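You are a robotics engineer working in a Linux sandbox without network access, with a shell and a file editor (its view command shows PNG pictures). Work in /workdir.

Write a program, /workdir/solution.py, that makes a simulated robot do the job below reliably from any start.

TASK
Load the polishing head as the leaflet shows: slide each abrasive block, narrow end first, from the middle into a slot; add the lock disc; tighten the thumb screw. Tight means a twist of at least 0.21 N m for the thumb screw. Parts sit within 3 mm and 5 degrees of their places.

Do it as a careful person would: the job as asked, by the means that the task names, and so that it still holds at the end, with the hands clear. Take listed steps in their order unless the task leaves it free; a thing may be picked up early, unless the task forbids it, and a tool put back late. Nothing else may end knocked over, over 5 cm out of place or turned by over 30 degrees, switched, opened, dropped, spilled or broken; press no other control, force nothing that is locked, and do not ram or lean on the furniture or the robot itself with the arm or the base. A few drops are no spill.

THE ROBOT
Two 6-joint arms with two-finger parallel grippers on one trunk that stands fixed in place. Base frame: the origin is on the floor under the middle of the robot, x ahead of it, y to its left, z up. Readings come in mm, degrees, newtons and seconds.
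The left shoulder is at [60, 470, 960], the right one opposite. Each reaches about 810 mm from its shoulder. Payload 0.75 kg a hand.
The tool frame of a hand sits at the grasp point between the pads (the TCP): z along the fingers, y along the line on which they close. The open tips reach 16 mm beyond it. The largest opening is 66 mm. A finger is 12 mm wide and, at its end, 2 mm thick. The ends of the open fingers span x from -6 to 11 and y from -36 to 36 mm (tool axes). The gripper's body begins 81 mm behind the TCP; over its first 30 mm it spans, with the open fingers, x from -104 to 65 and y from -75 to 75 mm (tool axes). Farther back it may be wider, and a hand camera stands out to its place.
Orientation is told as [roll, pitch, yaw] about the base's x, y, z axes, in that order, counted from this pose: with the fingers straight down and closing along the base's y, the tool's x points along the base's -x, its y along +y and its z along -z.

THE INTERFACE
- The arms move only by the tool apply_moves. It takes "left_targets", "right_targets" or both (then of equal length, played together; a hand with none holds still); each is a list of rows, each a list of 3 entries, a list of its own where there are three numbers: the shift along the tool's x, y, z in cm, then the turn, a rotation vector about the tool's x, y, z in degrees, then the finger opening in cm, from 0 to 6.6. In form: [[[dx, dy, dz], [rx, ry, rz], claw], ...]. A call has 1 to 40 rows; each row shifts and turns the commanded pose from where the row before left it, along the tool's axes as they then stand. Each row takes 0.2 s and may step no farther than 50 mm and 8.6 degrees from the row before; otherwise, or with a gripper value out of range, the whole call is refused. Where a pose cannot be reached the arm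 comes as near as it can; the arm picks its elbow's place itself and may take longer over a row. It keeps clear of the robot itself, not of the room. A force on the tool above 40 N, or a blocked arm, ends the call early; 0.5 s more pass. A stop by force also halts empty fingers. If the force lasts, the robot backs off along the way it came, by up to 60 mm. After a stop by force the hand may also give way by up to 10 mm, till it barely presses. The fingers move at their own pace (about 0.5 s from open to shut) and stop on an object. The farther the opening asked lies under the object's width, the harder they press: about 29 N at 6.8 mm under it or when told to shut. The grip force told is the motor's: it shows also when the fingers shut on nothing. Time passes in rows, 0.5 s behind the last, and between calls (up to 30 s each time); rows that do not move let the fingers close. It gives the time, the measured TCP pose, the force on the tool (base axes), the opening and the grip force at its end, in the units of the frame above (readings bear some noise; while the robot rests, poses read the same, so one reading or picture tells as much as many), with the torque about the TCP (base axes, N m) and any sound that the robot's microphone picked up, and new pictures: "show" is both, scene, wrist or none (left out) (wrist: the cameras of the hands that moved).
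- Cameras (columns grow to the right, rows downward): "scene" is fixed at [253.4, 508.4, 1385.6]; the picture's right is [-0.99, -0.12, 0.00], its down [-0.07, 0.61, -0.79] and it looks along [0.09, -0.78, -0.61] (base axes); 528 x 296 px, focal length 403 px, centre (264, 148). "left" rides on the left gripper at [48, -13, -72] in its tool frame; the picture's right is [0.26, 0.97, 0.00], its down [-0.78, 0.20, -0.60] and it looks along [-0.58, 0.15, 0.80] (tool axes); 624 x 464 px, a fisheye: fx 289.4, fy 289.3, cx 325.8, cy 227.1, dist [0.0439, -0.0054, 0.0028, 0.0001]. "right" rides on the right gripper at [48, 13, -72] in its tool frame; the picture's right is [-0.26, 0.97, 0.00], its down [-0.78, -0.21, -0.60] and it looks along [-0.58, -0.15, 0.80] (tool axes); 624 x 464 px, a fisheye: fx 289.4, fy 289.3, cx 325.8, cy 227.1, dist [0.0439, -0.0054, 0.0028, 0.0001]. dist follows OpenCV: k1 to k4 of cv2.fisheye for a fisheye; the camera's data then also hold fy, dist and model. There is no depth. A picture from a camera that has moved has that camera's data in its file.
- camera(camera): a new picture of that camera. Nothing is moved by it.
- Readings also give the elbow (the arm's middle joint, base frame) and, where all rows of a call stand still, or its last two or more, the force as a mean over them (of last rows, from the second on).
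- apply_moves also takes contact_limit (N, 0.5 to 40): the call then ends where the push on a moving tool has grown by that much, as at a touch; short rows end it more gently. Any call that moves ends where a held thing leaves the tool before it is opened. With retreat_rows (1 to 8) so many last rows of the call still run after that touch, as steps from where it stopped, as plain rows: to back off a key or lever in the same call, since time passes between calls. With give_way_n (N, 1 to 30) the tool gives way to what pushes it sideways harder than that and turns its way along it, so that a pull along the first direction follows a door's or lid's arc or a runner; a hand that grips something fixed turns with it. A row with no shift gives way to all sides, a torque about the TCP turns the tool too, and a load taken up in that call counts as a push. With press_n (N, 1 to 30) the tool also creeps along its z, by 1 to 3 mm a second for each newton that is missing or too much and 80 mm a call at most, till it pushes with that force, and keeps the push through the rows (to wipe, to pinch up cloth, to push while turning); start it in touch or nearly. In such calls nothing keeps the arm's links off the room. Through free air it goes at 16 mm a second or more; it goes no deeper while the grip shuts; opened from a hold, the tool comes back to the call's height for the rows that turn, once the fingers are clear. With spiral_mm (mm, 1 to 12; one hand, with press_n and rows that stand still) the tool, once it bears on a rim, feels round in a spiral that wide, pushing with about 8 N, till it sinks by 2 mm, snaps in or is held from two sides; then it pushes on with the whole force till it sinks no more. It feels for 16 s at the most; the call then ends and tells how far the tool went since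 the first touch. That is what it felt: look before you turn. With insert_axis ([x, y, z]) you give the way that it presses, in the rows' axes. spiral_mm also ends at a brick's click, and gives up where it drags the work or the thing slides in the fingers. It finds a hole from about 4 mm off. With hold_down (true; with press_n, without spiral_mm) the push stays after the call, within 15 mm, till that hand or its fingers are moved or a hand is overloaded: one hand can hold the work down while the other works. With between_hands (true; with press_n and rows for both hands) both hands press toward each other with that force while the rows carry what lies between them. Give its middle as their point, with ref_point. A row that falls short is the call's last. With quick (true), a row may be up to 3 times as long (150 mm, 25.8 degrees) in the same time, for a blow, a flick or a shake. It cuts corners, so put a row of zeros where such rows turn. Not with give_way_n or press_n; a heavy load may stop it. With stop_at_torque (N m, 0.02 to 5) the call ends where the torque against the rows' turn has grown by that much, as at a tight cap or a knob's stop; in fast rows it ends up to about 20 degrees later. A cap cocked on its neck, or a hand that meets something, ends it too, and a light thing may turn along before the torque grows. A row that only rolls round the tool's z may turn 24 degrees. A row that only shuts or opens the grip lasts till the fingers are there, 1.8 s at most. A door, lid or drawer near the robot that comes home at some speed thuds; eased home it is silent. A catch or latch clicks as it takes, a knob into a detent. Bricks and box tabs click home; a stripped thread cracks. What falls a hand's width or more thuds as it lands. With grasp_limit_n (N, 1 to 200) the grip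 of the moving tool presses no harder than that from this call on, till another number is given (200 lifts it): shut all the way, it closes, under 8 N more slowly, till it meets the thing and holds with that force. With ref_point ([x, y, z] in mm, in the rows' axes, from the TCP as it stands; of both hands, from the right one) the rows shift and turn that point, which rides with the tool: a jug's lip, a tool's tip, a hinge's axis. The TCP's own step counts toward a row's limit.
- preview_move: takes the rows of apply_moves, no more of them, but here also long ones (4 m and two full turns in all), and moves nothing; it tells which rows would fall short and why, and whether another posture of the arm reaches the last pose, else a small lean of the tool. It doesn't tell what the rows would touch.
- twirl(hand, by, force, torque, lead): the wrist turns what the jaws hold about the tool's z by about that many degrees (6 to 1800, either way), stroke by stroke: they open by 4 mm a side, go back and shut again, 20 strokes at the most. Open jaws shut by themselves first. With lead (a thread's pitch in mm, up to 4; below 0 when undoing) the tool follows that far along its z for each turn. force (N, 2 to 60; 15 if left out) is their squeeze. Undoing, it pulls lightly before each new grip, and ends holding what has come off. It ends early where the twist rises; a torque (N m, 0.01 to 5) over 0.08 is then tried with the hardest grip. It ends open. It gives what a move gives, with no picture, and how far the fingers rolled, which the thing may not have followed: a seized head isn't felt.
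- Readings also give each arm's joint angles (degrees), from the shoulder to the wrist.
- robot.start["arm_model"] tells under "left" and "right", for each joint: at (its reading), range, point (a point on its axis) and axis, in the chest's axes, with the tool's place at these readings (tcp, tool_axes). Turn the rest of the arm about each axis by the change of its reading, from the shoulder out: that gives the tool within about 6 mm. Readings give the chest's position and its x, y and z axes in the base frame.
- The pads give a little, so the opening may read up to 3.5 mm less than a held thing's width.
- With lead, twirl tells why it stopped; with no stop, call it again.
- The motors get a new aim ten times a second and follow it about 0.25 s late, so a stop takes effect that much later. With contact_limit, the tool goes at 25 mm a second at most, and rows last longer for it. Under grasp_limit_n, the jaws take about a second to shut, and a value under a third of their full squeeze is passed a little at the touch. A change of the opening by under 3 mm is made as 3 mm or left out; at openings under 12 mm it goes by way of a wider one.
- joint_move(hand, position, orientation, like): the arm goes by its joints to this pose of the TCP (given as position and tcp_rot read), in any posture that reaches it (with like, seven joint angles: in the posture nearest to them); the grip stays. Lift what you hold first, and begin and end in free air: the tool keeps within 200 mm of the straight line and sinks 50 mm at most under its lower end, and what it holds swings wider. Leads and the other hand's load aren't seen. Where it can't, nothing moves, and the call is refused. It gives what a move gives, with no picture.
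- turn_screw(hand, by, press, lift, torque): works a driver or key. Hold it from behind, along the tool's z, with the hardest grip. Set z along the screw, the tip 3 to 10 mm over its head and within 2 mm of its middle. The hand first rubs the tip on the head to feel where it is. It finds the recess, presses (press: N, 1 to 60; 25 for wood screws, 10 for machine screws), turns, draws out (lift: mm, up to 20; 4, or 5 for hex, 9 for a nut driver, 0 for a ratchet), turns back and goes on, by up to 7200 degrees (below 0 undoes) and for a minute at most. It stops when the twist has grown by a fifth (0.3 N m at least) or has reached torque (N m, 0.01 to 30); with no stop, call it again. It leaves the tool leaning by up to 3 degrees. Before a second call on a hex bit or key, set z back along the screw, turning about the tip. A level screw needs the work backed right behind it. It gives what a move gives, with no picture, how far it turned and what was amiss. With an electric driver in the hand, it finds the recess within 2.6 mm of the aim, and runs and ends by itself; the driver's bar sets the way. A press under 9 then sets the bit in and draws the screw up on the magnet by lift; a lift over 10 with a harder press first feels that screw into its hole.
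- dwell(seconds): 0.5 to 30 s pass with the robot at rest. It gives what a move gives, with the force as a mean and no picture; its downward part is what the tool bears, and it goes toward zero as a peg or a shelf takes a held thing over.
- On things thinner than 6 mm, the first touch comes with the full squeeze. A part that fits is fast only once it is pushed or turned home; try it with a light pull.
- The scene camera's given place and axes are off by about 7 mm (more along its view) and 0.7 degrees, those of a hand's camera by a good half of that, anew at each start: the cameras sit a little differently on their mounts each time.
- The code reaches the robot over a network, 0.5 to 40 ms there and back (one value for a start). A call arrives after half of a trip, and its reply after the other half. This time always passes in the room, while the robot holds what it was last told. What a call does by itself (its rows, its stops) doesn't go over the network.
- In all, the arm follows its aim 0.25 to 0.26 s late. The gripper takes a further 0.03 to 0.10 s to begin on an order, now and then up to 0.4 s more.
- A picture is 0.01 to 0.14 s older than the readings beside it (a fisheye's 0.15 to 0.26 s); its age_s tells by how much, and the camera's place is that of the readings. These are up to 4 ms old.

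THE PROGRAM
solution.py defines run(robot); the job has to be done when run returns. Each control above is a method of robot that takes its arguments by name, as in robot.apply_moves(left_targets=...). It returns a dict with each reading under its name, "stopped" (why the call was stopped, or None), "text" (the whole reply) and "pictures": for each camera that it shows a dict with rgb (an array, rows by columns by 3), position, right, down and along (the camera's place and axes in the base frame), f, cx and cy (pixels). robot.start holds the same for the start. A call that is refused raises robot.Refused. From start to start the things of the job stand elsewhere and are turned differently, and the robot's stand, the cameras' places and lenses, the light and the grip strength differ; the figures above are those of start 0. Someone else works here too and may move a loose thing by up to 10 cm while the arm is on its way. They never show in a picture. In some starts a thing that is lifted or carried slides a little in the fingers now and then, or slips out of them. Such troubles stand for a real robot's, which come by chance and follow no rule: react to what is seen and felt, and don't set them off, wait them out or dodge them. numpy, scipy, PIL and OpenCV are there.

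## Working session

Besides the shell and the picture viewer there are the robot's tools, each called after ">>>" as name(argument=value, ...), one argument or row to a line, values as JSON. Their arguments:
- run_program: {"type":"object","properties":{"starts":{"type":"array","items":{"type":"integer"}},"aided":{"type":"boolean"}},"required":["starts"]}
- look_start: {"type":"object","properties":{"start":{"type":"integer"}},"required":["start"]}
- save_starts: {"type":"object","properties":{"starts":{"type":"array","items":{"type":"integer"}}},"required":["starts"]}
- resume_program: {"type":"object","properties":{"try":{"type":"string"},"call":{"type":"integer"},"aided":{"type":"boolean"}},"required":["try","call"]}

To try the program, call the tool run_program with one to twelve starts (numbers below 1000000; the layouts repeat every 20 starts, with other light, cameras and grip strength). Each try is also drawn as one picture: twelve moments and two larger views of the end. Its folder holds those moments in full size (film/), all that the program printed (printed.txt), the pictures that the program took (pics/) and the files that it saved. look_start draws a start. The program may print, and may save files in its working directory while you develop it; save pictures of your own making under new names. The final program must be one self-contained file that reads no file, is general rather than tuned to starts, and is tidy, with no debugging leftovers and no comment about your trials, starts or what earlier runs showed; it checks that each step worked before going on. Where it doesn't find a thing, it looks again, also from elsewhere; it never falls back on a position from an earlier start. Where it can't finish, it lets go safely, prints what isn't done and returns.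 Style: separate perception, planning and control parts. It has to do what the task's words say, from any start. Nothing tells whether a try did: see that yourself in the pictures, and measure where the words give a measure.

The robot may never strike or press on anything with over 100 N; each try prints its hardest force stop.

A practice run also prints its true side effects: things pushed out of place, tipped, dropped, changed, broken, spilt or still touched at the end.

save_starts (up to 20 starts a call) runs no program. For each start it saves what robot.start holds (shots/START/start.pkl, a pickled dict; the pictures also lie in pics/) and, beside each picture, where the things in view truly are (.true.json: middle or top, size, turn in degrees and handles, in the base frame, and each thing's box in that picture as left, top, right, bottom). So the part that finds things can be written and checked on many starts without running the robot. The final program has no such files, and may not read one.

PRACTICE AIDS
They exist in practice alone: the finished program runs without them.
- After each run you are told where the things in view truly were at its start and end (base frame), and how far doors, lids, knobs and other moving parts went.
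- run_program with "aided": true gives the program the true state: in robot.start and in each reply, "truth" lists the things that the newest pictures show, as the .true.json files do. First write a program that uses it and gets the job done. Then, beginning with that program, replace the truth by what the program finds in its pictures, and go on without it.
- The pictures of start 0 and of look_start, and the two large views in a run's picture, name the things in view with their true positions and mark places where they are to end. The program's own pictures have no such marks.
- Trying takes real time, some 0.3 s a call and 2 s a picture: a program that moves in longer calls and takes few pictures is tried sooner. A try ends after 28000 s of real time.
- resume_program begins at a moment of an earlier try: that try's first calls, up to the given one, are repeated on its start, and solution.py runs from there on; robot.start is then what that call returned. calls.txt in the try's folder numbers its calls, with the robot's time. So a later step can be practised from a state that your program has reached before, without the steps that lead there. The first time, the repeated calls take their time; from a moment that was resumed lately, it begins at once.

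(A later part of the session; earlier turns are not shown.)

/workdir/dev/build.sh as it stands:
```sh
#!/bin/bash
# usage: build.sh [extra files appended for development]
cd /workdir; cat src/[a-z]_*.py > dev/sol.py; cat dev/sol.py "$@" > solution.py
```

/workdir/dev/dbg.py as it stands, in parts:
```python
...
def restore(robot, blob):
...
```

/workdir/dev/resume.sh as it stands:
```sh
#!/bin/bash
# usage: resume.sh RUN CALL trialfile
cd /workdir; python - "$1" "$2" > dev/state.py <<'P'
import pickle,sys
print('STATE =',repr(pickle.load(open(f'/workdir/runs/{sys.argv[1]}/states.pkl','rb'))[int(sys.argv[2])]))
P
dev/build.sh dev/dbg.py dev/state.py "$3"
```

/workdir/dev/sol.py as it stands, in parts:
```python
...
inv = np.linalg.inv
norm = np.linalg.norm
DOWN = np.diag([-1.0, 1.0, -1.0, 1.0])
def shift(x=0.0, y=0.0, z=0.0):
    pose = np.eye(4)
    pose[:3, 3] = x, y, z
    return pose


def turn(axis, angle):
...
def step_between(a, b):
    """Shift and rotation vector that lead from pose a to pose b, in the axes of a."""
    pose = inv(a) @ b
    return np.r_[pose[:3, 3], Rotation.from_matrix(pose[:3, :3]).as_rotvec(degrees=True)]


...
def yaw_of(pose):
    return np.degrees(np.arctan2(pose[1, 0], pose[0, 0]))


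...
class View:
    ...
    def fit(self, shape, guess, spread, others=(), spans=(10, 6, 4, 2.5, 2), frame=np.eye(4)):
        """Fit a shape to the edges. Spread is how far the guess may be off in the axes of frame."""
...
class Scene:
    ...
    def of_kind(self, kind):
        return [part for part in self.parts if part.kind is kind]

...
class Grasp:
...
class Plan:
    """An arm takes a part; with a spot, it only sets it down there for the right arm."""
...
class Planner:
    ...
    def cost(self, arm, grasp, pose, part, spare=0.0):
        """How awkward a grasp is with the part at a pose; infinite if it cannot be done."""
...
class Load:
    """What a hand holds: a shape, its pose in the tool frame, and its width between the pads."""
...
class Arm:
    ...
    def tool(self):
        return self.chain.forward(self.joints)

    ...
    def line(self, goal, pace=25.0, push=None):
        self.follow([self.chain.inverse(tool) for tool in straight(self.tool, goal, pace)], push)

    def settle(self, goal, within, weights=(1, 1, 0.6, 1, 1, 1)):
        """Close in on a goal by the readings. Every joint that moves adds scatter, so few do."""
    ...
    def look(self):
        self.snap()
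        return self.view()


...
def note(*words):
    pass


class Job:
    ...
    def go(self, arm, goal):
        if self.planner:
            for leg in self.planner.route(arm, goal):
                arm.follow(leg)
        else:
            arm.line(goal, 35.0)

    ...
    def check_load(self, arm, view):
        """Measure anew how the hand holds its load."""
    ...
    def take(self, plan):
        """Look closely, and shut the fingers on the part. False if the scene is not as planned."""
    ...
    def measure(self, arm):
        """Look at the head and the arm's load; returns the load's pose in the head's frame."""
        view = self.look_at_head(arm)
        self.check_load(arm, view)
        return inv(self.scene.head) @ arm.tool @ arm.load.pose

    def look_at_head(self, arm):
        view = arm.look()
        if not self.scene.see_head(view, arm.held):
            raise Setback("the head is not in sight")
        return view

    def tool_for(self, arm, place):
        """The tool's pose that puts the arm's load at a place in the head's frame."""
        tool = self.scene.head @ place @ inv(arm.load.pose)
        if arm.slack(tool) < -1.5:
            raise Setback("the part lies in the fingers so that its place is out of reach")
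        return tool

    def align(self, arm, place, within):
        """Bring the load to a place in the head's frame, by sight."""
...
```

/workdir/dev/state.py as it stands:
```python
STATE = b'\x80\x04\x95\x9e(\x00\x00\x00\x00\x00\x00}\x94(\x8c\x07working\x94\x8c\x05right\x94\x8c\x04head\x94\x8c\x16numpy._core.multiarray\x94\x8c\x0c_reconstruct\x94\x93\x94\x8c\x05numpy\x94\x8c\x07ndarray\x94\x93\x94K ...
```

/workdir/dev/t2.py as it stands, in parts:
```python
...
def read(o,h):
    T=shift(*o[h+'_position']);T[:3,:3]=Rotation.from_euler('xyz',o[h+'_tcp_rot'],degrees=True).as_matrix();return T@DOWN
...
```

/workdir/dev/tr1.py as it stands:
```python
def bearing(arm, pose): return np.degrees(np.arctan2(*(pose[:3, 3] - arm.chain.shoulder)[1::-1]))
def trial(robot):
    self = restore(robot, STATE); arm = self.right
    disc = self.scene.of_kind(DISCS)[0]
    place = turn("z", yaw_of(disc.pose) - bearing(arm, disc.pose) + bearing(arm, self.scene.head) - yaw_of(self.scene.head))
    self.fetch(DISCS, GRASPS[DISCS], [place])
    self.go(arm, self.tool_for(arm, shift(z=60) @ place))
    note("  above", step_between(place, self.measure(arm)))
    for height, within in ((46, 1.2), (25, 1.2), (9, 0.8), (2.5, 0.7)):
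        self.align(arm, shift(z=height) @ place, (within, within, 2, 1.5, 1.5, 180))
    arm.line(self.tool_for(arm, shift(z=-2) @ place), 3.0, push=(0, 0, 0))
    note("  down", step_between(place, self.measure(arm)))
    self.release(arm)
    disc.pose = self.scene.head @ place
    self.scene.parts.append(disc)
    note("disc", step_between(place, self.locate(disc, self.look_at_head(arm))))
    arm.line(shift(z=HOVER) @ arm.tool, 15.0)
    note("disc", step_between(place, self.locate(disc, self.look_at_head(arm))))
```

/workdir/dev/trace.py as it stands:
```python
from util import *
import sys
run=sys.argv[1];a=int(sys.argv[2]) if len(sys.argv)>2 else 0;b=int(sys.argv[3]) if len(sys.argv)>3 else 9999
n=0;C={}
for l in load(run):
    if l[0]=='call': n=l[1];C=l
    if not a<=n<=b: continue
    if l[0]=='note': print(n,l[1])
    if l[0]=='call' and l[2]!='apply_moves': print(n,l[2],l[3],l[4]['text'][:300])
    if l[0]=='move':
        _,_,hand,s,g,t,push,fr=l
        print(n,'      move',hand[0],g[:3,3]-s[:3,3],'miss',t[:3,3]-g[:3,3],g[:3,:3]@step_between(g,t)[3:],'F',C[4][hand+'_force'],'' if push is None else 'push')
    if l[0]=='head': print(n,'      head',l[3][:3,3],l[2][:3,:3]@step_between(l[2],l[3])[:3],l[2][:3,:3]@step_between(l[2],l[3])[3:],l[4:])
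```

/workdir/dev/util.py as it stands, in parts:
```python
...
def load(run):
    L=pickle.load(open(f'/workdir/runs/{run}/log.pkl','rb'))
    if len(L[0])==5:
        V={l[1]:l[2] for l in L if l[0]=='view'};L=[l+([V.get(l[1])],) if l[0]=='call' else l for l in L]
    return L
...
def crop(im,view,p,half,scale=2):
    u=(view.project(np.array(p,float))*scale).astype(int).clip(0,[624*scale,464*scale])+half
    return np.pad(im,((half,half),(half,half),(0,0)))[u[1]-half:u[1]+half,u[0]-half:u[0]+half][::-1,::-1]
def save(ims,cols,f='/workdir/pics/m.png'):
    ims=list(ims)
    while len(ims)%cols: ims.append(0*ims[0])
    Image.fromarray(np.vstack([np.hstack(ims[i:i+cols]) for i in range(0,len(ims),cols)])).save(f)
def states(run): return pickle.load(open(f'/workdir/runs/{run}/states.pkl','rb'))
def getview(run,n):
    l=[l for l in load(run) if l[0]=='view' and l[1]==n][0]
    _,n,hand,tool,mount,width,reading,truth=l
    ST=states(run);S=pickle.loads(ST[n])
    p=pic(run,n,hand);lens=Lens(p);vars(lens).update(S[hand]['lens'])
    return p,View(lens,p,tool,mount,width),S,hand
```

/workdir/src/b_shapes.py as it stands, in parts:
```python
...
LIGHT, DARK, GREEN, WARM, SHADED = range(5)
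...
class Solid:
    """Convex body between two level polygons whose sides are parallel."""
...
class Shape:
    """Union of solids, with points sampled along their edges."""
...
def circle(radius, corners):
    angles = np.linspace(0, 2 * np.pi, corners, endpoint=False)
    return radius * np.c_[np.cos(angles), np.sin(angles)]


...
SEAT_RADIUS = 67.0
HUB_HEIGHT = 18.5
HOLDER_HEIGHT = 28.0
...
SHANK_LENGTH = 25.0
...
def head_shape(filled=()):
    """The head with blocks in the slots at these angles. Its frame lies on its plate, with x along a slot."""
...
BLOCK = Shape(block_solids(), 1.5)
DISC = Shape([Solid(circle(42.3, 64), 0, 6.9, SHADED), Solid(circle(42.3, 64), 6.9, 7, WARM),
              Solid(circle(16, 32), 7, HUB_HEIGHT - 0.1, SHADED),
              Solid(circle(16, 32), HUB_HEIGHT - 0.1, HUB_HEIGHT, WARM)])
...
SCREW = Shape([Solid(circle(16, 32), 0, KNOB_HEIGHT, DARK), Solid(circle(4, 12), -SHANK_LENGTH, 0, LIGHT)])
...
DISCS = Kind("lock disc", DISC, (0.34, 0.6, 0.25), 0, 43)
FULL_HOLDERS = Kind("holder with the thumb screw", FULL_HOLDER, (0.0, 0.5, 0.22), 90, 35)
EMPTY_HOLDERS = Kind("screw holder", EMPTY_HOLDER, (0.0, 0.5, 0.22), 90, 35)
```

View /workdir/pics/m.png

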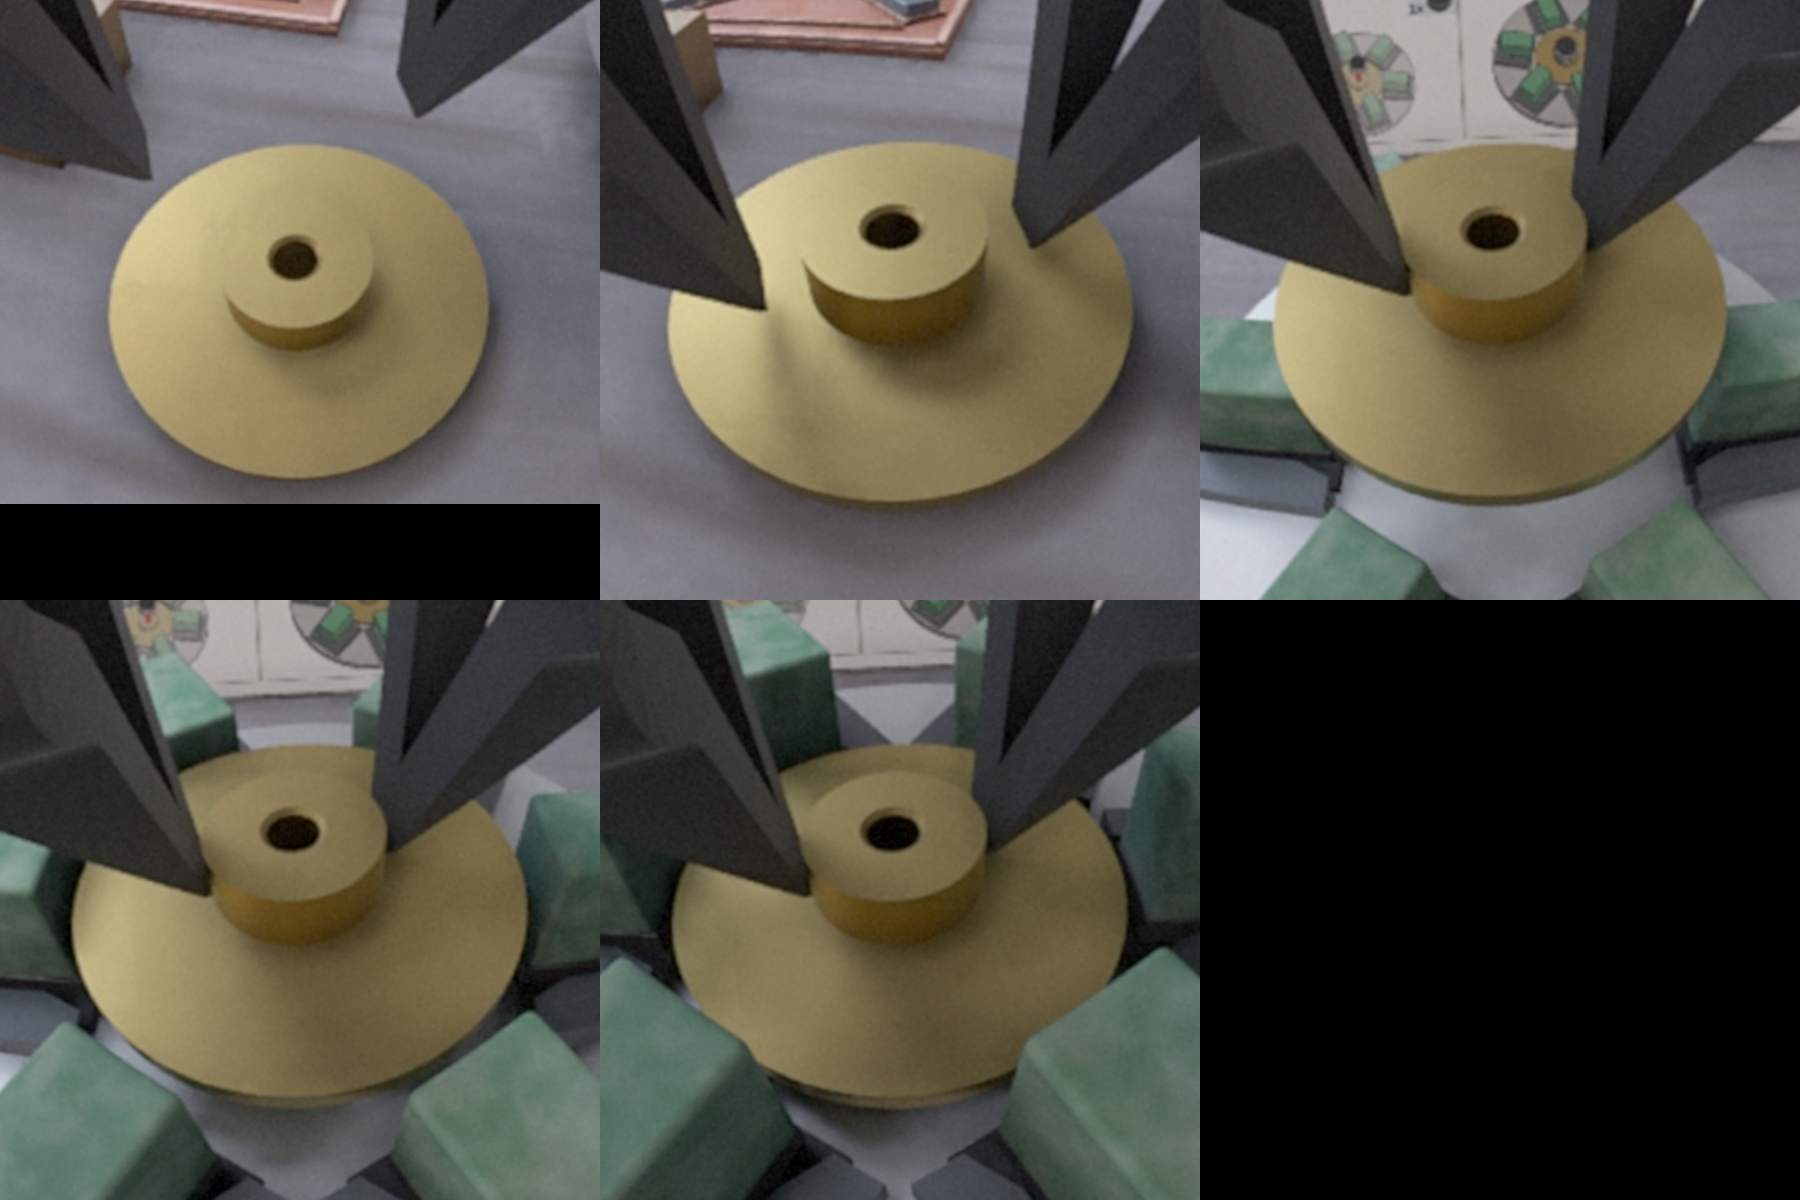

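```bash
cd /workdir/dev; cat > t21.py <<'E'
from util import *
V=[]
for run in ('011_start8','012_start8','013_start8','014_start8','015_start8','016_start8'):
  try: L=load(run);ST=states(run)
  except Exception as e: print(run,e);continue
  for l in L:
    if l[0]=='view':
        n=l[1]
        try: p,v,S,hand=getview(run,n)
        except Exception: continue
        ld=S[hand]['load']
        slots=S['filled'] if 'filled' in S else tuple(round(np.degrees(np.arctan2(m[1,3],m[0,3]))) for _,m in S['mounted'])
        if ld and ld[0]=='DISC': P=v.tool@ld[1];tag='held'
        else:
            P=[pp for k,pp,_ in S['parts'] if 'disc' in k];tag='table'
            if not P: continue
            P=P[0]
        if norm(P[:3,3]-v.camera[:3,3])>220: continue
        oth=[(head_shape(slots),S['head'])]
        f=v.fit(DISC,P,(6,6,4,.7,.7,.01),oth)
        if f.count>150 and f.score>.4: V.append([v,f.pose,oth,tag,run,n]);print(run,n,tag,f.score,f.count)
def model(x):
    R,zt,zb,r,h,rh,zh=x
    return Shape([Solid(circle(R,64),zb,zt-.1,SHADED),Solid(circle(R,64),zt-.1,zt,WARM),Solid(circle(r,48),zt,h-.1,SHADED),Solid(circle(r,48),h-.1,h,WARM),Solid(circle(rh,12),h-.1,h+.02,DARK)])
def score(x,show=False):
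    M=model(x);t=[];D={}
    for e in V:
        v,P,oth,tag=e[:4]
        f=v.fit(M,P,(2,2,2,.5,.5,.01),oth,(4,2.5,2)[:3 if show else 2]);t.append(f.score)
        if show: D.setdefault(tag,[]).append(np.r_[f.score,f.count,step_between(P,f.pose)]);e[1]=f.pose
    for k in D: print(k,np.mean(D[k],0),np.std(D[k],0))
    return np.mean(t)
x=np.array([42.5,7,3,16,19,4.3,0]);score(x,True);best=score(x);print(best)
for st in (.5,.25):
  for i in (1,2,3,4,5,4,1):
    for sg in (1,-1):
        ok=False
        while True:
            y=x.copy();y[i]+=sg*st
            s=score(y)
            if s>best+5e-4: best,x,ok=s,y,True
            else: break
        if ok: break
    print(i,x,best,flush=True)
  score(x,True);best=score(x)
E
OMP_NUM_THREADS=1 python t21.py
```

```text
011_start8 141 table 0.8576502838274332 163
011_start8 145 table 0.8138309086413831 282
011_start8 179 table 0.7612263053588683 244
011_start8 183 table 0.7967198259040345 275
011_start8 188 table 0.7899652460846636 364
012_start8 3 table 0.881815289826124 370
012_start8 5 table 0.7014262471268126 354
012_start8 9 table 0.8341945819276327 385
012_start8 15 table 0.731671853884869 349
012_start8 19 table 0.8786487887050234 387
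012_start8 23 table 0.7246659181421037 350
012_start8 35 held 0.692001073882459 185
014_start8 5 table 0.8508392954289296 375
014_start8 7 table 0.7169793989968944 354
014_start8 16 held 0.6026279760673537 351
014_start8 21 held 0.66372086638592 349
014_start8 25 held 0.5520435619091604 349
015_start8 5 table 0.8672119201995632 373
015_start8 7 table 0.7241955654894139 357
016_start8 5 table 0.8527273129447566 367
016_start8 7 table 0.710487068897835 355
016_start8 20 held 0.6009929028171017 362
016_start8 25 held 0.6341580877147485 353
016_start8 29 held 0.6162443788110209 356
016_start8 39 held 0.6506713575353243 300
table [  0.81 294.41   0.49   0.05  -0.84   0.04  -0.26   0.  ] [ 0.05 56.49  0.45  0.47  0.3   0.12  0.1   0.  ]
held [  0.66 308.5    0.4    0.11  -0.61   0.06  -0.2    0.01] [ 0.05 44.53  0.11  0.04  0.05  0.07  0.1   0.01]
0.7897026659870128
1 [42.5  7.5  3.  16.  19.   4.3  0. ] 0.7950838881420802
2 [42.5  7.5  3.  16.  19.   4.3  0. ] 0.7950838881420802
3 [42.5  7.5  3.  16.  19.   4.3  0. ] 0.7950838881420802
4 [42.5  7.5  3.  16.  19.   4.3  0. ] 0.7950838881420802
5 [42.5  7.5  3.  16.  19.   4.3  0. ] 0.7950838881420802
4 [42.5  7.5  3.  16.  19.   4.3  0. ] 0.7950838881420802
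1 [42.5  7.5  3.  16.  19.   4.3  0. ] 0.7950838881420802
table [  0.81 305.82  -0.14   0.06  -0.22  -0.01   0.19  -0.  ] [ 0.05 55.25  0.26  0.27  0.23  0.1   0.09  0.  ]
held [  0.64 311.62  -0.07  -0.02  -0.31  -0.05   0.18  -0.01] [ 0.04 47.08  0.04  0.01  0.07  0.06  0.06  0.02]
1 [42.5   7.25  3.   16.   19.    4.3   0.  ] 0.8001501515340022
2 [42.5   7.25  3.25 16.   19.    4.3   0.  ] 0.8014346169002028
3 [42.5   7.25  3.25 16.   19.    4.3   0.  ] 0.8014346169002028
4 [42.5   7.25  3.25 16.   19.    4.3   0.  ] 0.8014346169002028
5 [42.5   7.25  3.25 16.   19.    4.3   0.  ] 0.8014346169002028
4 [42.5   7.25  3.25 16.   19.    4.3   0.  ] 0.8014346169002028
1 [42.5   7.25  3.25 16.   19.    4.3   0.  ] 0.8014346169002028
table [  0.83 294.47   0.06  -0.03   0.1    0.01  -0.09   0.  ] [ 0.04 56.45  0.14  0.18  0.14  0.04  0.04  0.  ]
held [  0.66 308.     0.03   0.01   0.16   0.02  -0.07  -0.  ] [ 0.03 44.97  0.02  0.02  0.05  0.04  0.06  0.01]
```

```bash
cd /workdir && python - <<'E'
p='src/b_shapes.py';s=open(p).read()
s=s.replace("HUB_HEIGHT = 18.5","HUB_HEIGHT = 19.0")
a=s.index("DISC = Shape(");b=s.index("WOOD = ")
s=s[:a]+'''DISC = Shape([Solid(circle(42.5, 64), 3.2, 7.1, SHADED), Solid(circle(42.5, 64), 7.1, 7.2, WARM),
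              Solid(circle(16, 32), 7.2, HUB_HEIGHT - 0.1, SHADED),
              Solid(circle(16, 32), HUB_HEIGHT - 0.1, HUB_HEIGHT, WARM),
              Solid(circle(4.3, 12), HUB_HEIGHT - 0.1, HUB_HEIGHT + 0.02, DARK)])
'''+s[b:]
open(p,'w').write(s)
E
dev/resume.sh 011_start8 228 dev/tr1.py
```

```text
(no output)
```

>>> resume_program(
  try="011_start8",
  call=228,
  aided=true,
)

```text
start 8: the program ran to its end; ended at 588 s after 48 calls; force stops 0; side effects: none; picture: runs/017_start8/film.png
truly, at the start (base frame, mm): abrasive block middle [317.0, 148.0, 740.0], turned -74.0 degrees; abrasive block middle [288.0, 64.0, 740.0], turned 50.0 degrees; abrasive block middle [299.0, -23.0, 740.0], turned 96.0 degrees; abrasive block middle [296.0, -140.0, 740.0], turned 14.0 degrees; abrasive block middle [317.0, -274.0, 740.0], turned -173.0 degrees; abrasive block middle [389.0, -294.0, 740.0], turned 36.0 degrees; lock disc middle [404.0, 53.0, 729.0], turned -91.0 degrees; thumb screw middle [449.0, 155.0, 744.0], turned -92.0 degrees; screw holder middle [449.0, 155.0, 734.0], turned -89.0 degrees; polishing head middle [475.0, -110.0, 746.0], turned -90.0 degrees; laid stone strip middle [553.0, 102.0, 728.0], turned 44.0 degrees; laid stone strip middle [566.0, 154.0, 728.0], turned -46.0 degrees; laid stone strip middle [577.0, 101.0, 728.0], turned 44.0 degrees; laid stone strip middle [555.0, 207.0, 728.0], turned 44.0 degrees; laid stone strip middle [590.0, 153.0, 728.0], turned -46.0 degrees; laid stone strip middle [601.0, 101.0, 728.0], turned 44.0 degrees
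truly, at the end (base frame, mm): abrasive block middle [418.0, -144.0, 784.0], turned -150.0 degrees; abrasive block middle [532.0, -76.0, 784.0], turned 30.0 degrees; abrasive block middle [533.0, -143.0, 784.0], turned -30.0 degrees; abrasive block middle [476.0, -44.0, 784.0], turned 90.0 degrees; abrasive block middle [418.0, -76.0, 784.0], turned 150.0 degrees; abrasive block middle [475.0, -176.0, 784.0], turned -90.0 degrees; lock disc middle [477.0, -109.0, 773.0], turned -105.0 degrees; thumb screw middle [449.0, 155.0, 744.0], turned -92.0 degrees; polishing head middle [475.0, -110.0, 746.0], turned -90.0 degrees; laid stone strip middle [553.0, 102.0, 728.0], turned 44.0 degrees; laid stone strip middle [577.0, 101.0, 728.0], turned 44.0 degrees; laid stone strip middle [601.0, 101.0, 728.0], turned 44.0 degrees; leaflet middle [759.0, -145.0, 853.0], turned -90.0 degrees; laid stone strip middle [624.0, 100.0, 728.0], turned 44.0 degrees; screw holder middle [449.0, 155.0, 734.0], turned -89.0 degrees; laid stone strip middle [648.0, 100.0, 728.0], turned 44.0 degrees
0 take right lock disc [415.77  54.92 714.5 ] 0 lead 0.0 spin 30 lean 16 False
5   seen True [-8.15 -2.29  3.77  0.31 -0.5   0.  ] 0.0
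7   seen True [-0.41 -0.02 -0.34 -0.06  0.1  -0.  ] 0.0
9   shut 31.7 [-0.26 -0.02  0.06 -0.05  0.22  0.17]
13   held [ 0.15  0.47  0.43  0.1   0.04 -0.08] 0.69 354 31.7
13   above [ 1.22  2.98 64.3   0.18  0.22 -0.23]
19   held [-0.04 -0.02  0.14 -0.01 -0.04 -0.13] 0.66 353 31.7
19   aligned [-0.   -0.18 -0.31 -0.12  0.11 -0.4 ]
26   held [-0.04 -0.03  0.09  0.02  0.05 -0.12] 0.6 351 31.7
26   aligned [ 0.22  0.58 -0.13  0.11 -0.27 -0.04]
31   held [ 0.03 -0.   -0.   -0.01 -0.1  -0.12] 0.64 282 31.7
31   aligned [-0.49  0.1   0.51 -0.1  -0.06 -0.22]
41   held [ 0.05  0.02  0.03  0.09 -0.16 -0.1 ] 0.63 280 31.7
41   aligned [-0.19 -0.44  0.12 -0.04 -0.24  0.1 ]
43   held [ 0.01 -0.   -0.04  0.03  0.04 -0.02] 0.58 282 31.7
43   down [ 1.06  1.05  0.11  0.33 -0.11 -0.08]
46 disc [ 1.    1.06 -0.22  0.03 -0.35  0.01]
48 disc [ 1.    1.11  0.26  0.43 -0.74  0.23]
calls 48 robot time 587.6 cpu 4
```

```bash
cd /workdir && cat > dev/tr3.py <<'E'
def bearing(arm, pose): return np.degrees(np.arctan2(*(pose[:3, 3] - arm.chain.shoulder)[1::-1]))
def trial(robot):
    self = restore(robot, STATE); arm = self.left; S = self.scene
    disc = S.of_kind(DISCS)[0]; S.parts.remove(disc); seat = inv(S.head) @ disc.pose; S.mounted.append((DISC, seat))
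    holder = S.of_kind(FULL_HOLDERS)[0]
    best = (np.inf,)
    for g in [Grasp(shift(z=HOLDER_HEIGHT + 9) @ turn("z", spin) @ turn("y", lean) @ DOWN @ shift(z=5), 32, 0) for spin in range(0, 360, 15) for lean in range(-48, 49, 4)]:
        c = self.planner.cost(arm, g, holder.pose, holder, 0.5)
        if c == np.inf: continue
        for d in (-10, 0, 10):
            place = shift(*seat[:2, 3], 28 - HOLDER_HEIGHT) @ turn("z", d + yaw_of(holder.pose) - bearing(arm, holder.pose) + bearing(arm, S.head) - yaw_of(S.head))
            c2 = c + self.planner.cost(arm, g, S.head @ place, holder, 0.5)
            if c2 < best[0]: best = (c2, g, place)
    c, g, place = best
    note(c, step_between(np.eye(4), g.pose @ DOWN))
    for _ in range(3):
        if self.take(Plan(arm, holder, g)): break
    arm.load = Load(SCREW, arm.load.pose @ shift(z=HOLDER_HEIGHT), arm.load.width)
    holder.kind = EMPTY_HOLDERS; S.parts.append(holder)
    arm.look()
    arm.line(shift(z=40) @ arm.tool, 8.0)
    self.check_load(arm, arm.look())
    place = place @ shift(z=HOLDER_HEIGHT - 28)
    self.go(arm, self.tool_for(arm, shift(z=HUB_HEIGHT + SHANK_LENGTH + 20) @ place))
    note("  above", step_between(place, self.measure(arm)))
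    self.align(arm, shift(z=HUB_HEIGHT + SHANK_LENGTH + 3) @ place, (.7, .7, 2, 1.5, 1.5, 180))
E
dev/resume.sh 017_start8 48 dev/tr3.py; tail -3 runs/017_start8/calls.txt
```

```text
274 584.5 s apply_moves
275 586.9 s apply_moves
276 587.6 s apply_moves
```

>>> resume_program(
  try="017_start8",
  call=276,
  aided=true,
)

```text
start 8: the program ran to its end; ended at 625 s after 18 calls; force stops 0; side effects: ph screw is still touched; ph screw does not stay where it was left; picture: runs/018_start8/film.png
truly, at the start (base frame, mm): abrasive block middle [317.0, 148.0, 740.0], turned -74.0 degrees; abrasive block middle [288.0, 64.0, 740.0], turned 50.0 degrees; abrasive block middle [299.0, -23.0, 740.0], turned 96.0 degrees; abrasive block middle [296.0, -140.0, 740.0], turned 14.0 degrees; abrasive block middle [317.0, -274.0, 740.0], turned -173.0 degrees; abrasive block middle [389.0, -294.0, 740.0], turned 36.0 degrees; lock disc middle [404.0, 53.0, 729.0], turned -91.0 degrees; thumb screw middle [449.0, 155.0, 744.0], turned -92.0 degrees; screw holder middle [449.0, 155.0, 734.0], turned -89.0 degrees; polishing head middle [475.0, -110.0, 746.0], turned -90.0 degrees; laid stone strip middle [553.0, 102.0, 728.0], turned 44.0 degrees; laid stone strip middle [566.0, 154.0, 728.0], turned -46.0 degrees; laid stone strip middle [577.0, 101.0, 728.0], turned 44.0 degrees; laid stone strip middle [555.0, 207.0, 728.0], turned 44.0 degrees; laid stone strip middle [590.0, 153.0, 728.0], turned -46.0 degrees; laid stone strip middle [601.0, 101.0, 728.0], turned 44.0 degrees
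truly, at the end (base frame, mm): abrasive block middle [418.0, -144.0, 784.0], turned -150.0 degrees; abrasive block middle [532.0, -76.0, 784.0], turned 30.0 degrees; abrasive block middle [533.0, -143.0, 784.0], turned -30.0 degrees; abrasive block middle [476.0, -44.0, 784.0], turned 90.0 degrees; abrasive block middle [418.0, -76.0, 784.0], turned 150.0 degrees; abrasive block middle [476.0, -176.0, 784.0], turned -90.0 degrees; lock disc middle [476.0, -108.0, 773.0], turned -107.0 degrees; thumb screw middle [476.0, -109.0, 826.0], turned -95.0 degrees; polishing head middle [475.0, -110.0, 746.0], turned -90.0 degrees; laid stone strip middle [553.0, 102.0, 728.0], turned 44.0 degrees; laid stone strip middle [577.0, 101.0, 728.0], turned 44.0 degrees; laid stone strip middle [624.0, 100.0, 728.0], turned 44.0 degrees; screw holder middle [449.0, 155.0, 734.0], turned -86.0 degrees; leaflet middle [759.0, -145.0, 853.0], turned -90.0 degrees; laid stone strip middle [648.0, 100.0, 728.0], turned 44.0 degrees; laid stone strip middle [566.0, 154.0, 728.0], turned -46.0 degrees
0 35.885315752130936 [  1.47  -2.55  32.95 -37.48  21.64 115.36]
0 take left holder with the thumb screw [455.04 156.19 714.64] 1 lead 0.0 spin 120 lean 36 False
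5   seen True [-0.82 -3.04  1.4  -0.07  0.01  0.15] 0.0
7   seen True [-0.02 -0.4   0.45 -0.14 -0.01  0.01] 0.0
11   shut 30.7 [ 0.14  1.54 -0.19  0.46 -0.14  0.07]
14   held [ 0.11 -1.33 -0.79 -0.86 -0.66  0.24] 0.56 74 30.7
18   held [ 1.25 -2.29 -0.86 -8.53 -4.86  0.12] 0.65 39 30.7
18   above [ 0.14 -2.63 63.41 -8.29 -5.24  0.48]
Traceback (most recent call last):
  File "solution.py", line 1435, in run
    try: globals().get('trial', _run)(spy)
         ~~~~~~~~~~~~~~~~~~~~~~~~~~~~^^^^^
  File "solution.py", line 1467, in trial
    self.align(arm, shift(z=HUB_HEIGHT + SHANK_LENGTH + 3) @ place, (.7, .7, 2, 1.5, 1.5, 180))
    ~~~~~~~~~~^^^^^^^^^^^^^^^^^^^^^^^^^^^^^^^^^^^^^^^^^^^^^^^^^^^^^^^^^^^^^^^^^^^^^^^^^^^^^^^^^
  File "solution.py", line 1268, in align
    goal = self.tool_for(arm, place)
  File "solution.py", line 1262, in tool_for
    raise Setback("the part lies in the fingers so that its place is out of reach")
<run_path>.Setback: the part lies in the fingers so that its place is out of reach

calls 18 robot time 624.5 cpu 3
```

```bash
cd /workdir/dev; python trace.py 018_start8; cat > t20.py <<'E'
from util import *
import sys
ims=[];run=sys.argv[1]
for n in map(int,sys.argv[2:]):
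    p,v,S,hand=getview(run,n)
    ld=S[hand]['load']
    im=cv2.resize((255*(p['rgb']/255.)**.6).astype('uint8'),None,fx=2,fy=2,interpolation=cv2.INTER_CUBIC)
    ims.append(crop(im,v,v.tool[:3,3],300))
save(ims,3)
E
python t20.py 018_start8 5 7 12 14 18
```

```text
0 35.885315752130936 [  1.47  -2.55  32.95 -37.48  21.64 115.36]
0 take left holder with the thumb screw [455.04 156.19 714.64] 1 lead 0.0 spin 120 lean 36 False
1       move r [-205.7  -294.09  154.65] miss [ 3.5  -1.95  8.28] [ 0.23 -1.79 -0.15] F [6.0, 3.1, 1.0] 
3       move l [ 176.77 -247.59 -194.51] miss [-3.76 -1.2  -4.56] [ 0.26  0.96 -0.14] F [-6.5, 6.0, 3.4] 
5   seen True [-0.82 -3.04  1.4  -0.07  0.01  0.15] 0.0
6       move l [  2.32  -1.84 -39.08] miss [ 0.27 -0.78  0.25] [-0.16  0.09  0.34] F [-5.3, 4.4, 7.0] 
7   seen True [-0.02 -0.4   0.45 -0.14 -0.01  0.01] 0.0
8       move l [-0.34  0.57  0.22] miss [ 1.2  -0.52  0.33] [-0.35 -0.18  0.16] F [5.5, -2.9, -2.7] 
9       move l [-1.06  0.37 -0.66] miss [ 0.51 -0.49  0.45] [-0.26 -0.13  0.07] F [0.5, -1.2, 0.0] 
10       move l [-0.58  0.37 -0.47] miss [ 0.08 -0.26  0.17] [-0.08 -0.08  0.  ] F [0.3, 0.8, 2.6] 
11   shut 30.7 [ 0.14  1.54 -0.19  0.46 -0.14  0.07]
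13       move l [-0. -0. 40.] miss [-1.45  1.62 -3.97] [ 0.42  0.12 -0.33] F [5.8, -3.4, -6.9] 
14   held [ 0.11 -1.33 -0.79 -0.86 -0.66  0.24] 0.56 74 30.7
15       move l [ 0.    0.   80.55] miss [-0.52  1.24 -1.53] [0.22 0.08 0.04] F [0.4, 0.8, -6.9] 
16       move l [  29.59 -263.52    1.53] miss [ 3.86  2.91 -0.09] [0.16 0.05 1.14] F [-12.2, 14.9, -0.6] 
17       move l [ -3.86  -2.91 -34.26] miss [-1.05 -0.2  -0.51] [ 0.01  0.   -0.02] F [-1.4, 2.9, 3.4] 
18       head [ 478.93 -110.2   761.07] [-0.42 -0.15 -0.99] [-0.2   0.37 -0.41] ([(0.71, 351, 56)],)
18   held [ 1.25 -2.29 -0.86 -8.53 -4.86  0.12] 0.65 39 30.7
18   above [ 0.14 -2.63 63.41 -8.29 -5.24  0.48]Traceback (most recent call last):
  File "/workdir/dev/t20.py", line 5, in <module>
    p,v,S,hand=getview(run,n)
               ~~~~~~~^^^^^^^
  File "/workdir/dev/util.py", line 39, in getview
    p=pic(run,n,hand);lens=Lens(p);vars(lens).update(S[hand]['lens'])
  File "/workdir/dev/util.py", line 19, in pic
    F=files(run,hand);f=F[max(k for k in F if k<=n)]
  File "/workdir/dev/util.py", line 16, in files
    assert len(fs)>=len(ns),(len(fs),len(ns))
           ^^^^^^^^^^^^^^^^
AssertionError: (5, 6)
```

View /workdir/pics/m.png

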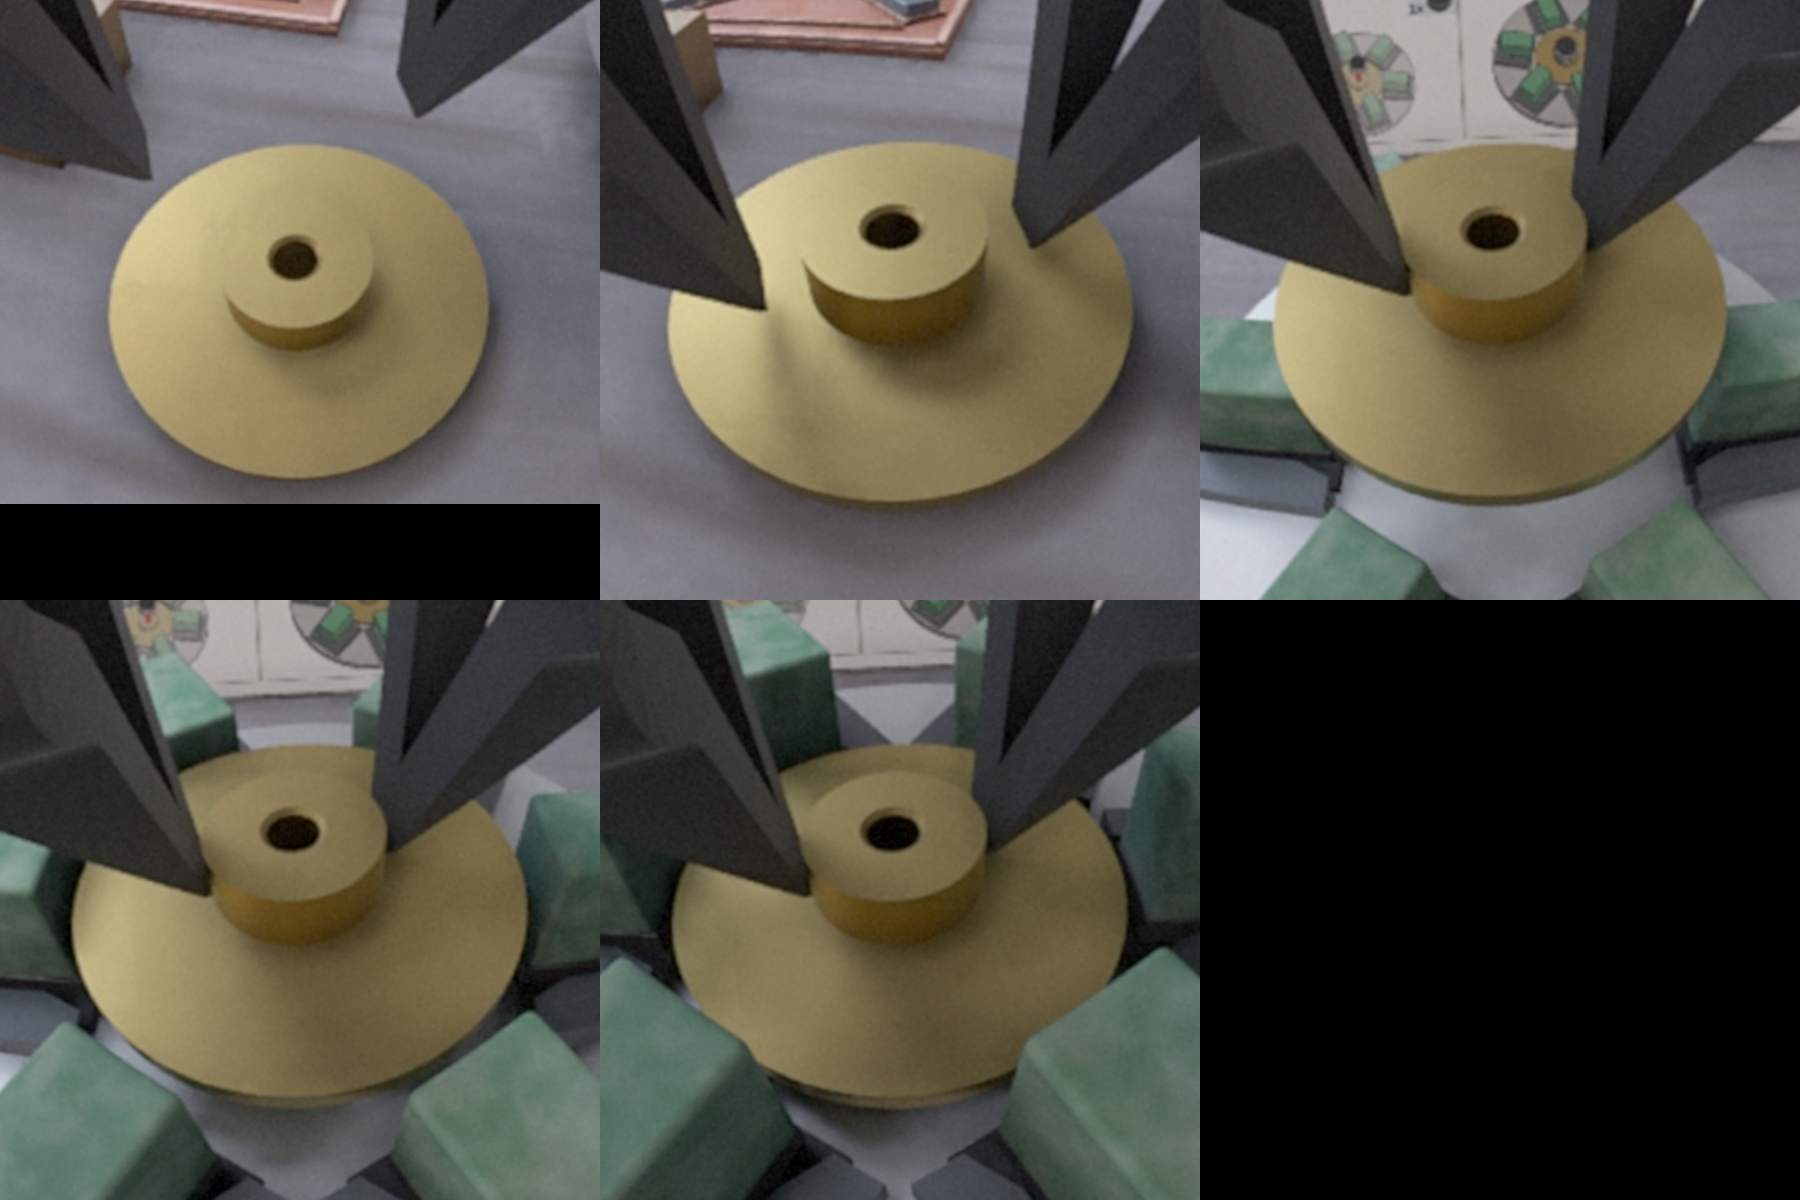

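```bash
cd /workdir/dev; python - <<'E'
s=open('util.py').read()
s=s.replace("    assert len(fs)>=len(ns),(len(fs),len(ns))\n","    if len(fs)<len(ns): fs=fs[:1]+fs\n")
open('util.py','w').write(s)
E
python t20.py 018_start8 5 7 12 14 18
```

```text
(no output)
```

View /workdir/pics/m.png

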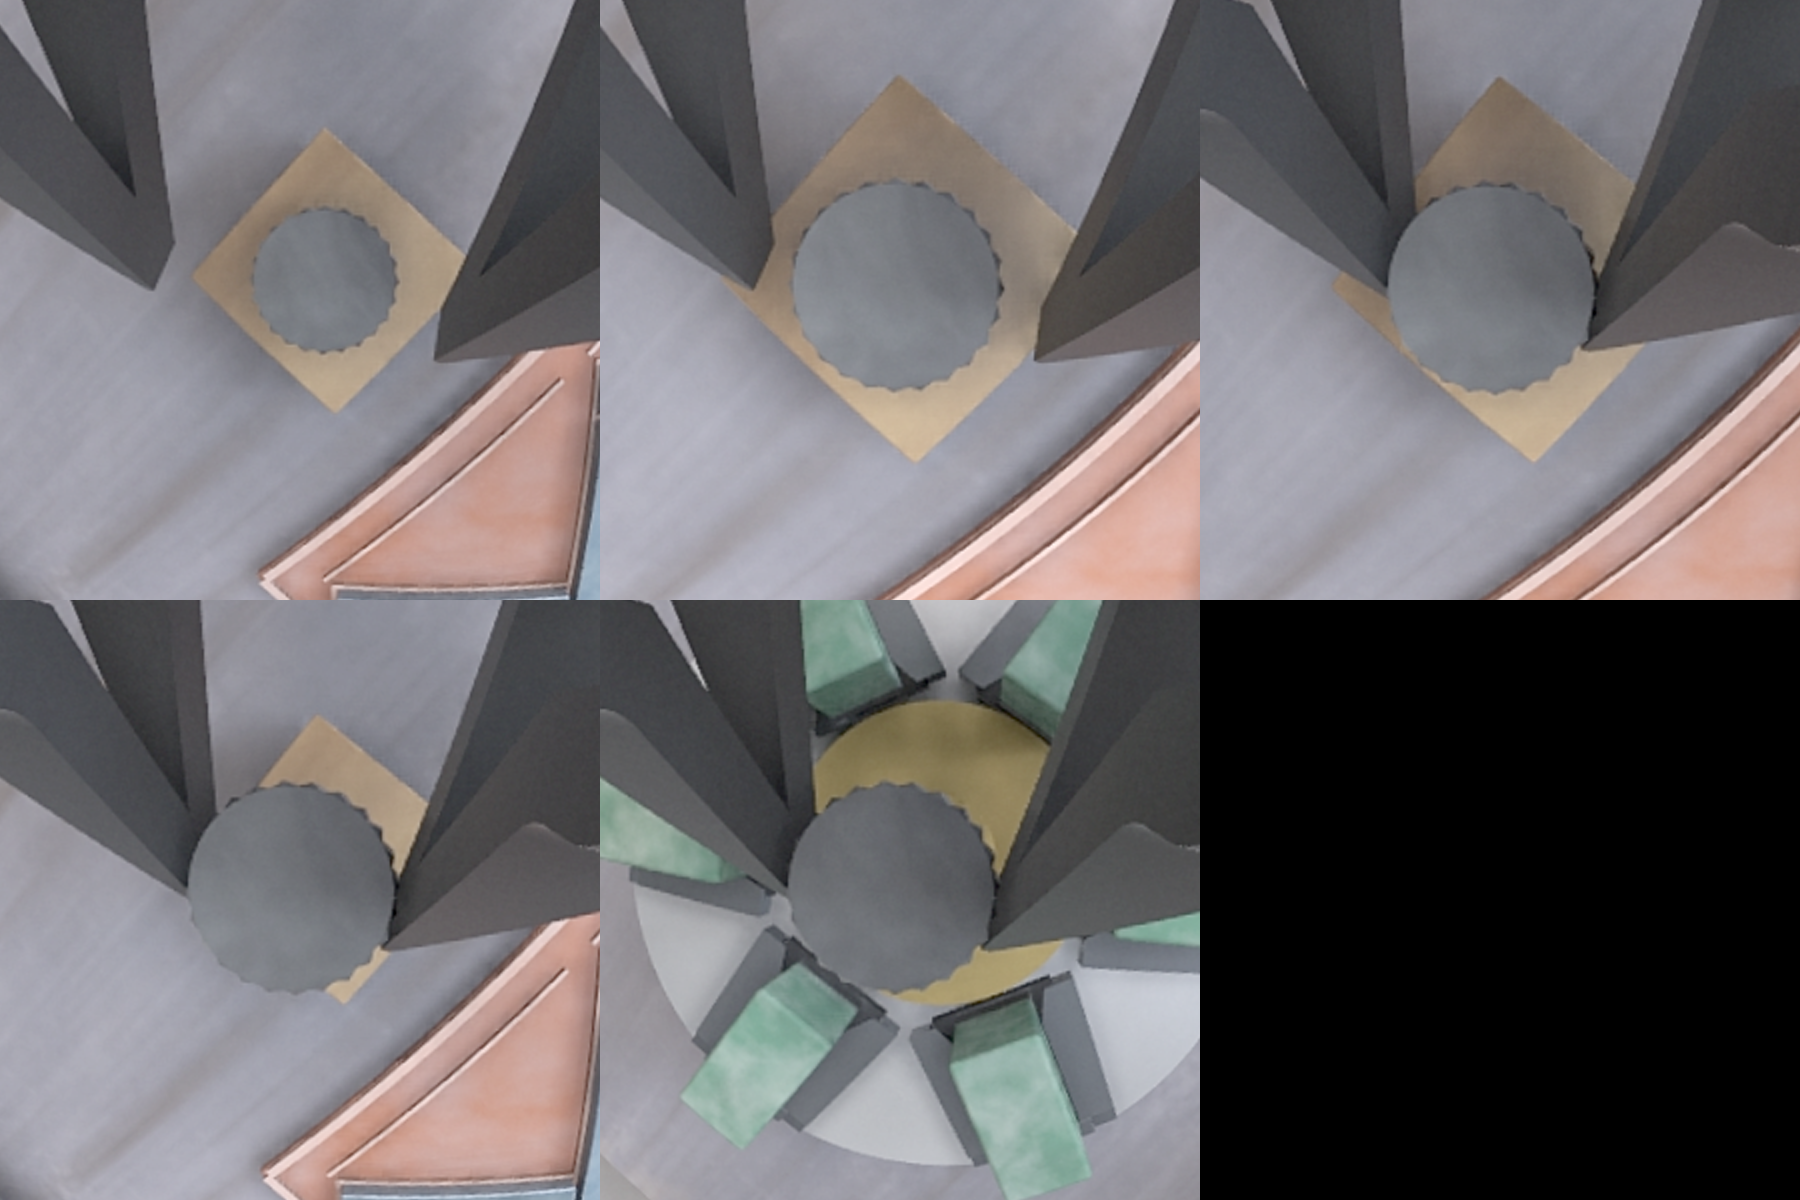

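```bash
cd /workdir && sed -i 's/range(-48, 49, 4)/range(-48, 1, 4)/' dev/tr3.py && python - <<'E'
s=open('/workdir/dev/tr3.py').read()
s=s.replace("    self.check_load(arm, arm.look())\n","    arm.look()\n")
s=s[:s.index('    note("  above"')]
s+='''    self.look_at_head(arm)
    goal = self.tool_for(arm, shift(z=HUB_HEIGHT + SHANK_LENGTH + 4) @ place)
    arm.line(goal, 8.0); arm.settle(goal, .6)
    self.look_at_head(arm)
'''
open('/workdir/dev/tr3.py','w').write(s)
E
dev/resume.sh 017_start8 48 dev/tr3.py
```

```text
(no output)
```

>>> resume_program(
  try="017_start8",
  call=276,
  aided=true,
)

```text
start 8: the program ran to its end; ended at 632 s after 25 calls; force stops 0; side effects: ph screw is still touched; picture: runs/019_start8/film.png
truly, at the start (base frame, mm): abrasive block middle [317.0, 148.0, 740.0], turned -74.0 degrees; abrasive block middle [288.0, 64.0, 740.0], turned 50.0 degrees; abrasive block middle [299.0, -23.0, 740.0], turned 96.0 degrees; abrasive block middle [296.0, -140.0, 740.0], turned 14.0 degrees; abrasive block middle [317.0, -274.0, 740.0], turned -173.0 degrees; abrasive block middle [389.0, -294.0, 740.0], turned 36.0 degrees; lock disc middle [404.0, 53.0, 729.0], turned -91.0 degrees; thumb screw middle [449.0, 155.0, 744.0], turned -92.0 degrees; screw holder middle [449.0, 155.0, 734.0], turned -89.0 degrees; polishing head middle [475.0, -110.0, 746.0], turned -90.0 degrees; laid stone strip middle [553.0, 102.0, 728.0], turned 44.0 degrees; laid stone strip middle [566.0, 154.0, 728.0], turned -46.0 degrees; laid stone strip middle [577.0, 101.0, 728.0], turned 44.0 degrees; laid stone strip middle [555.0, 207.0, 728.0], turned 44.0 degrees; laid stone strip middle [590.0, 153.0, 728.0], turned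 -46.0 degrees; laid stone strip middle [601.0, 101.0, 728.0], turned 44.0 degrees
truly, at the end (base frame, mm): abrasive block middle [418.0, -144.0, 784.0], turned -150.0 degrees; abrasive block middle [532.0, -76.0, 784.0], turned 30.0 degrees; abrasive block middle [533.0, -143.0, 784.0], turned -30.0 degrees; abrasive block middle [476.0, -44.0, 784.0], turned 90.0 degrees; abrasive block middle [418.0, -76.0, 784.0], turned 150.0 degrees; abrasive block middle [476.0, -176.0, 784.0], turned -90.0 degrees; lock disc middle [476.0, -108.0, 773.0], turned -107.0 degrees; thumb screw middle [478.0, -109.0, 809.0], turned -118.0 degrees; polishing head middle [475.0, -110.0, 746.0], turned -90.0 degrees; laid stone strip middle [553.0, 102.0, 728.0], turned 44.0 degrees; laid stone strip middle [577.0, 101.0, 728.0], turned 44.0 degrees; laid stone strip middle [601.0, 101.0, 728.0], turned 44.0 degrees; laid stone strip middle [624.0, 100.0, 728.0], turned 44.0 degrees; leaflet middle [759.0, -145.0, 853.0], turned -90.0 degrees; screw holder middle [449.0, 155.0, 734.0], turned -89.0 degrees; laid stone strip middle [648.0, 100.0, 728.0], turned 44.0 degrees
0 39.78148705709569 [  3.1   -0.83  33.17  -5.24 -39.77 -14.38]
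0 take left holder with the thumb screw [455.04 156.19 714.64] 1 lead 0.0 spin -15 lean 40 False
5   seen True [ 0.28 -2.22  2.26 -0.03  0.35 -0.12] 0.0
7   seen True [-0.21  0.03  0.16  0.16  0.13  0.04] 0.0
9   shut 29.9 [-1.17  0.64 -0.81 -0.17  0.4   0.58]
calls 25 robot time 631.5 cpu 2
```

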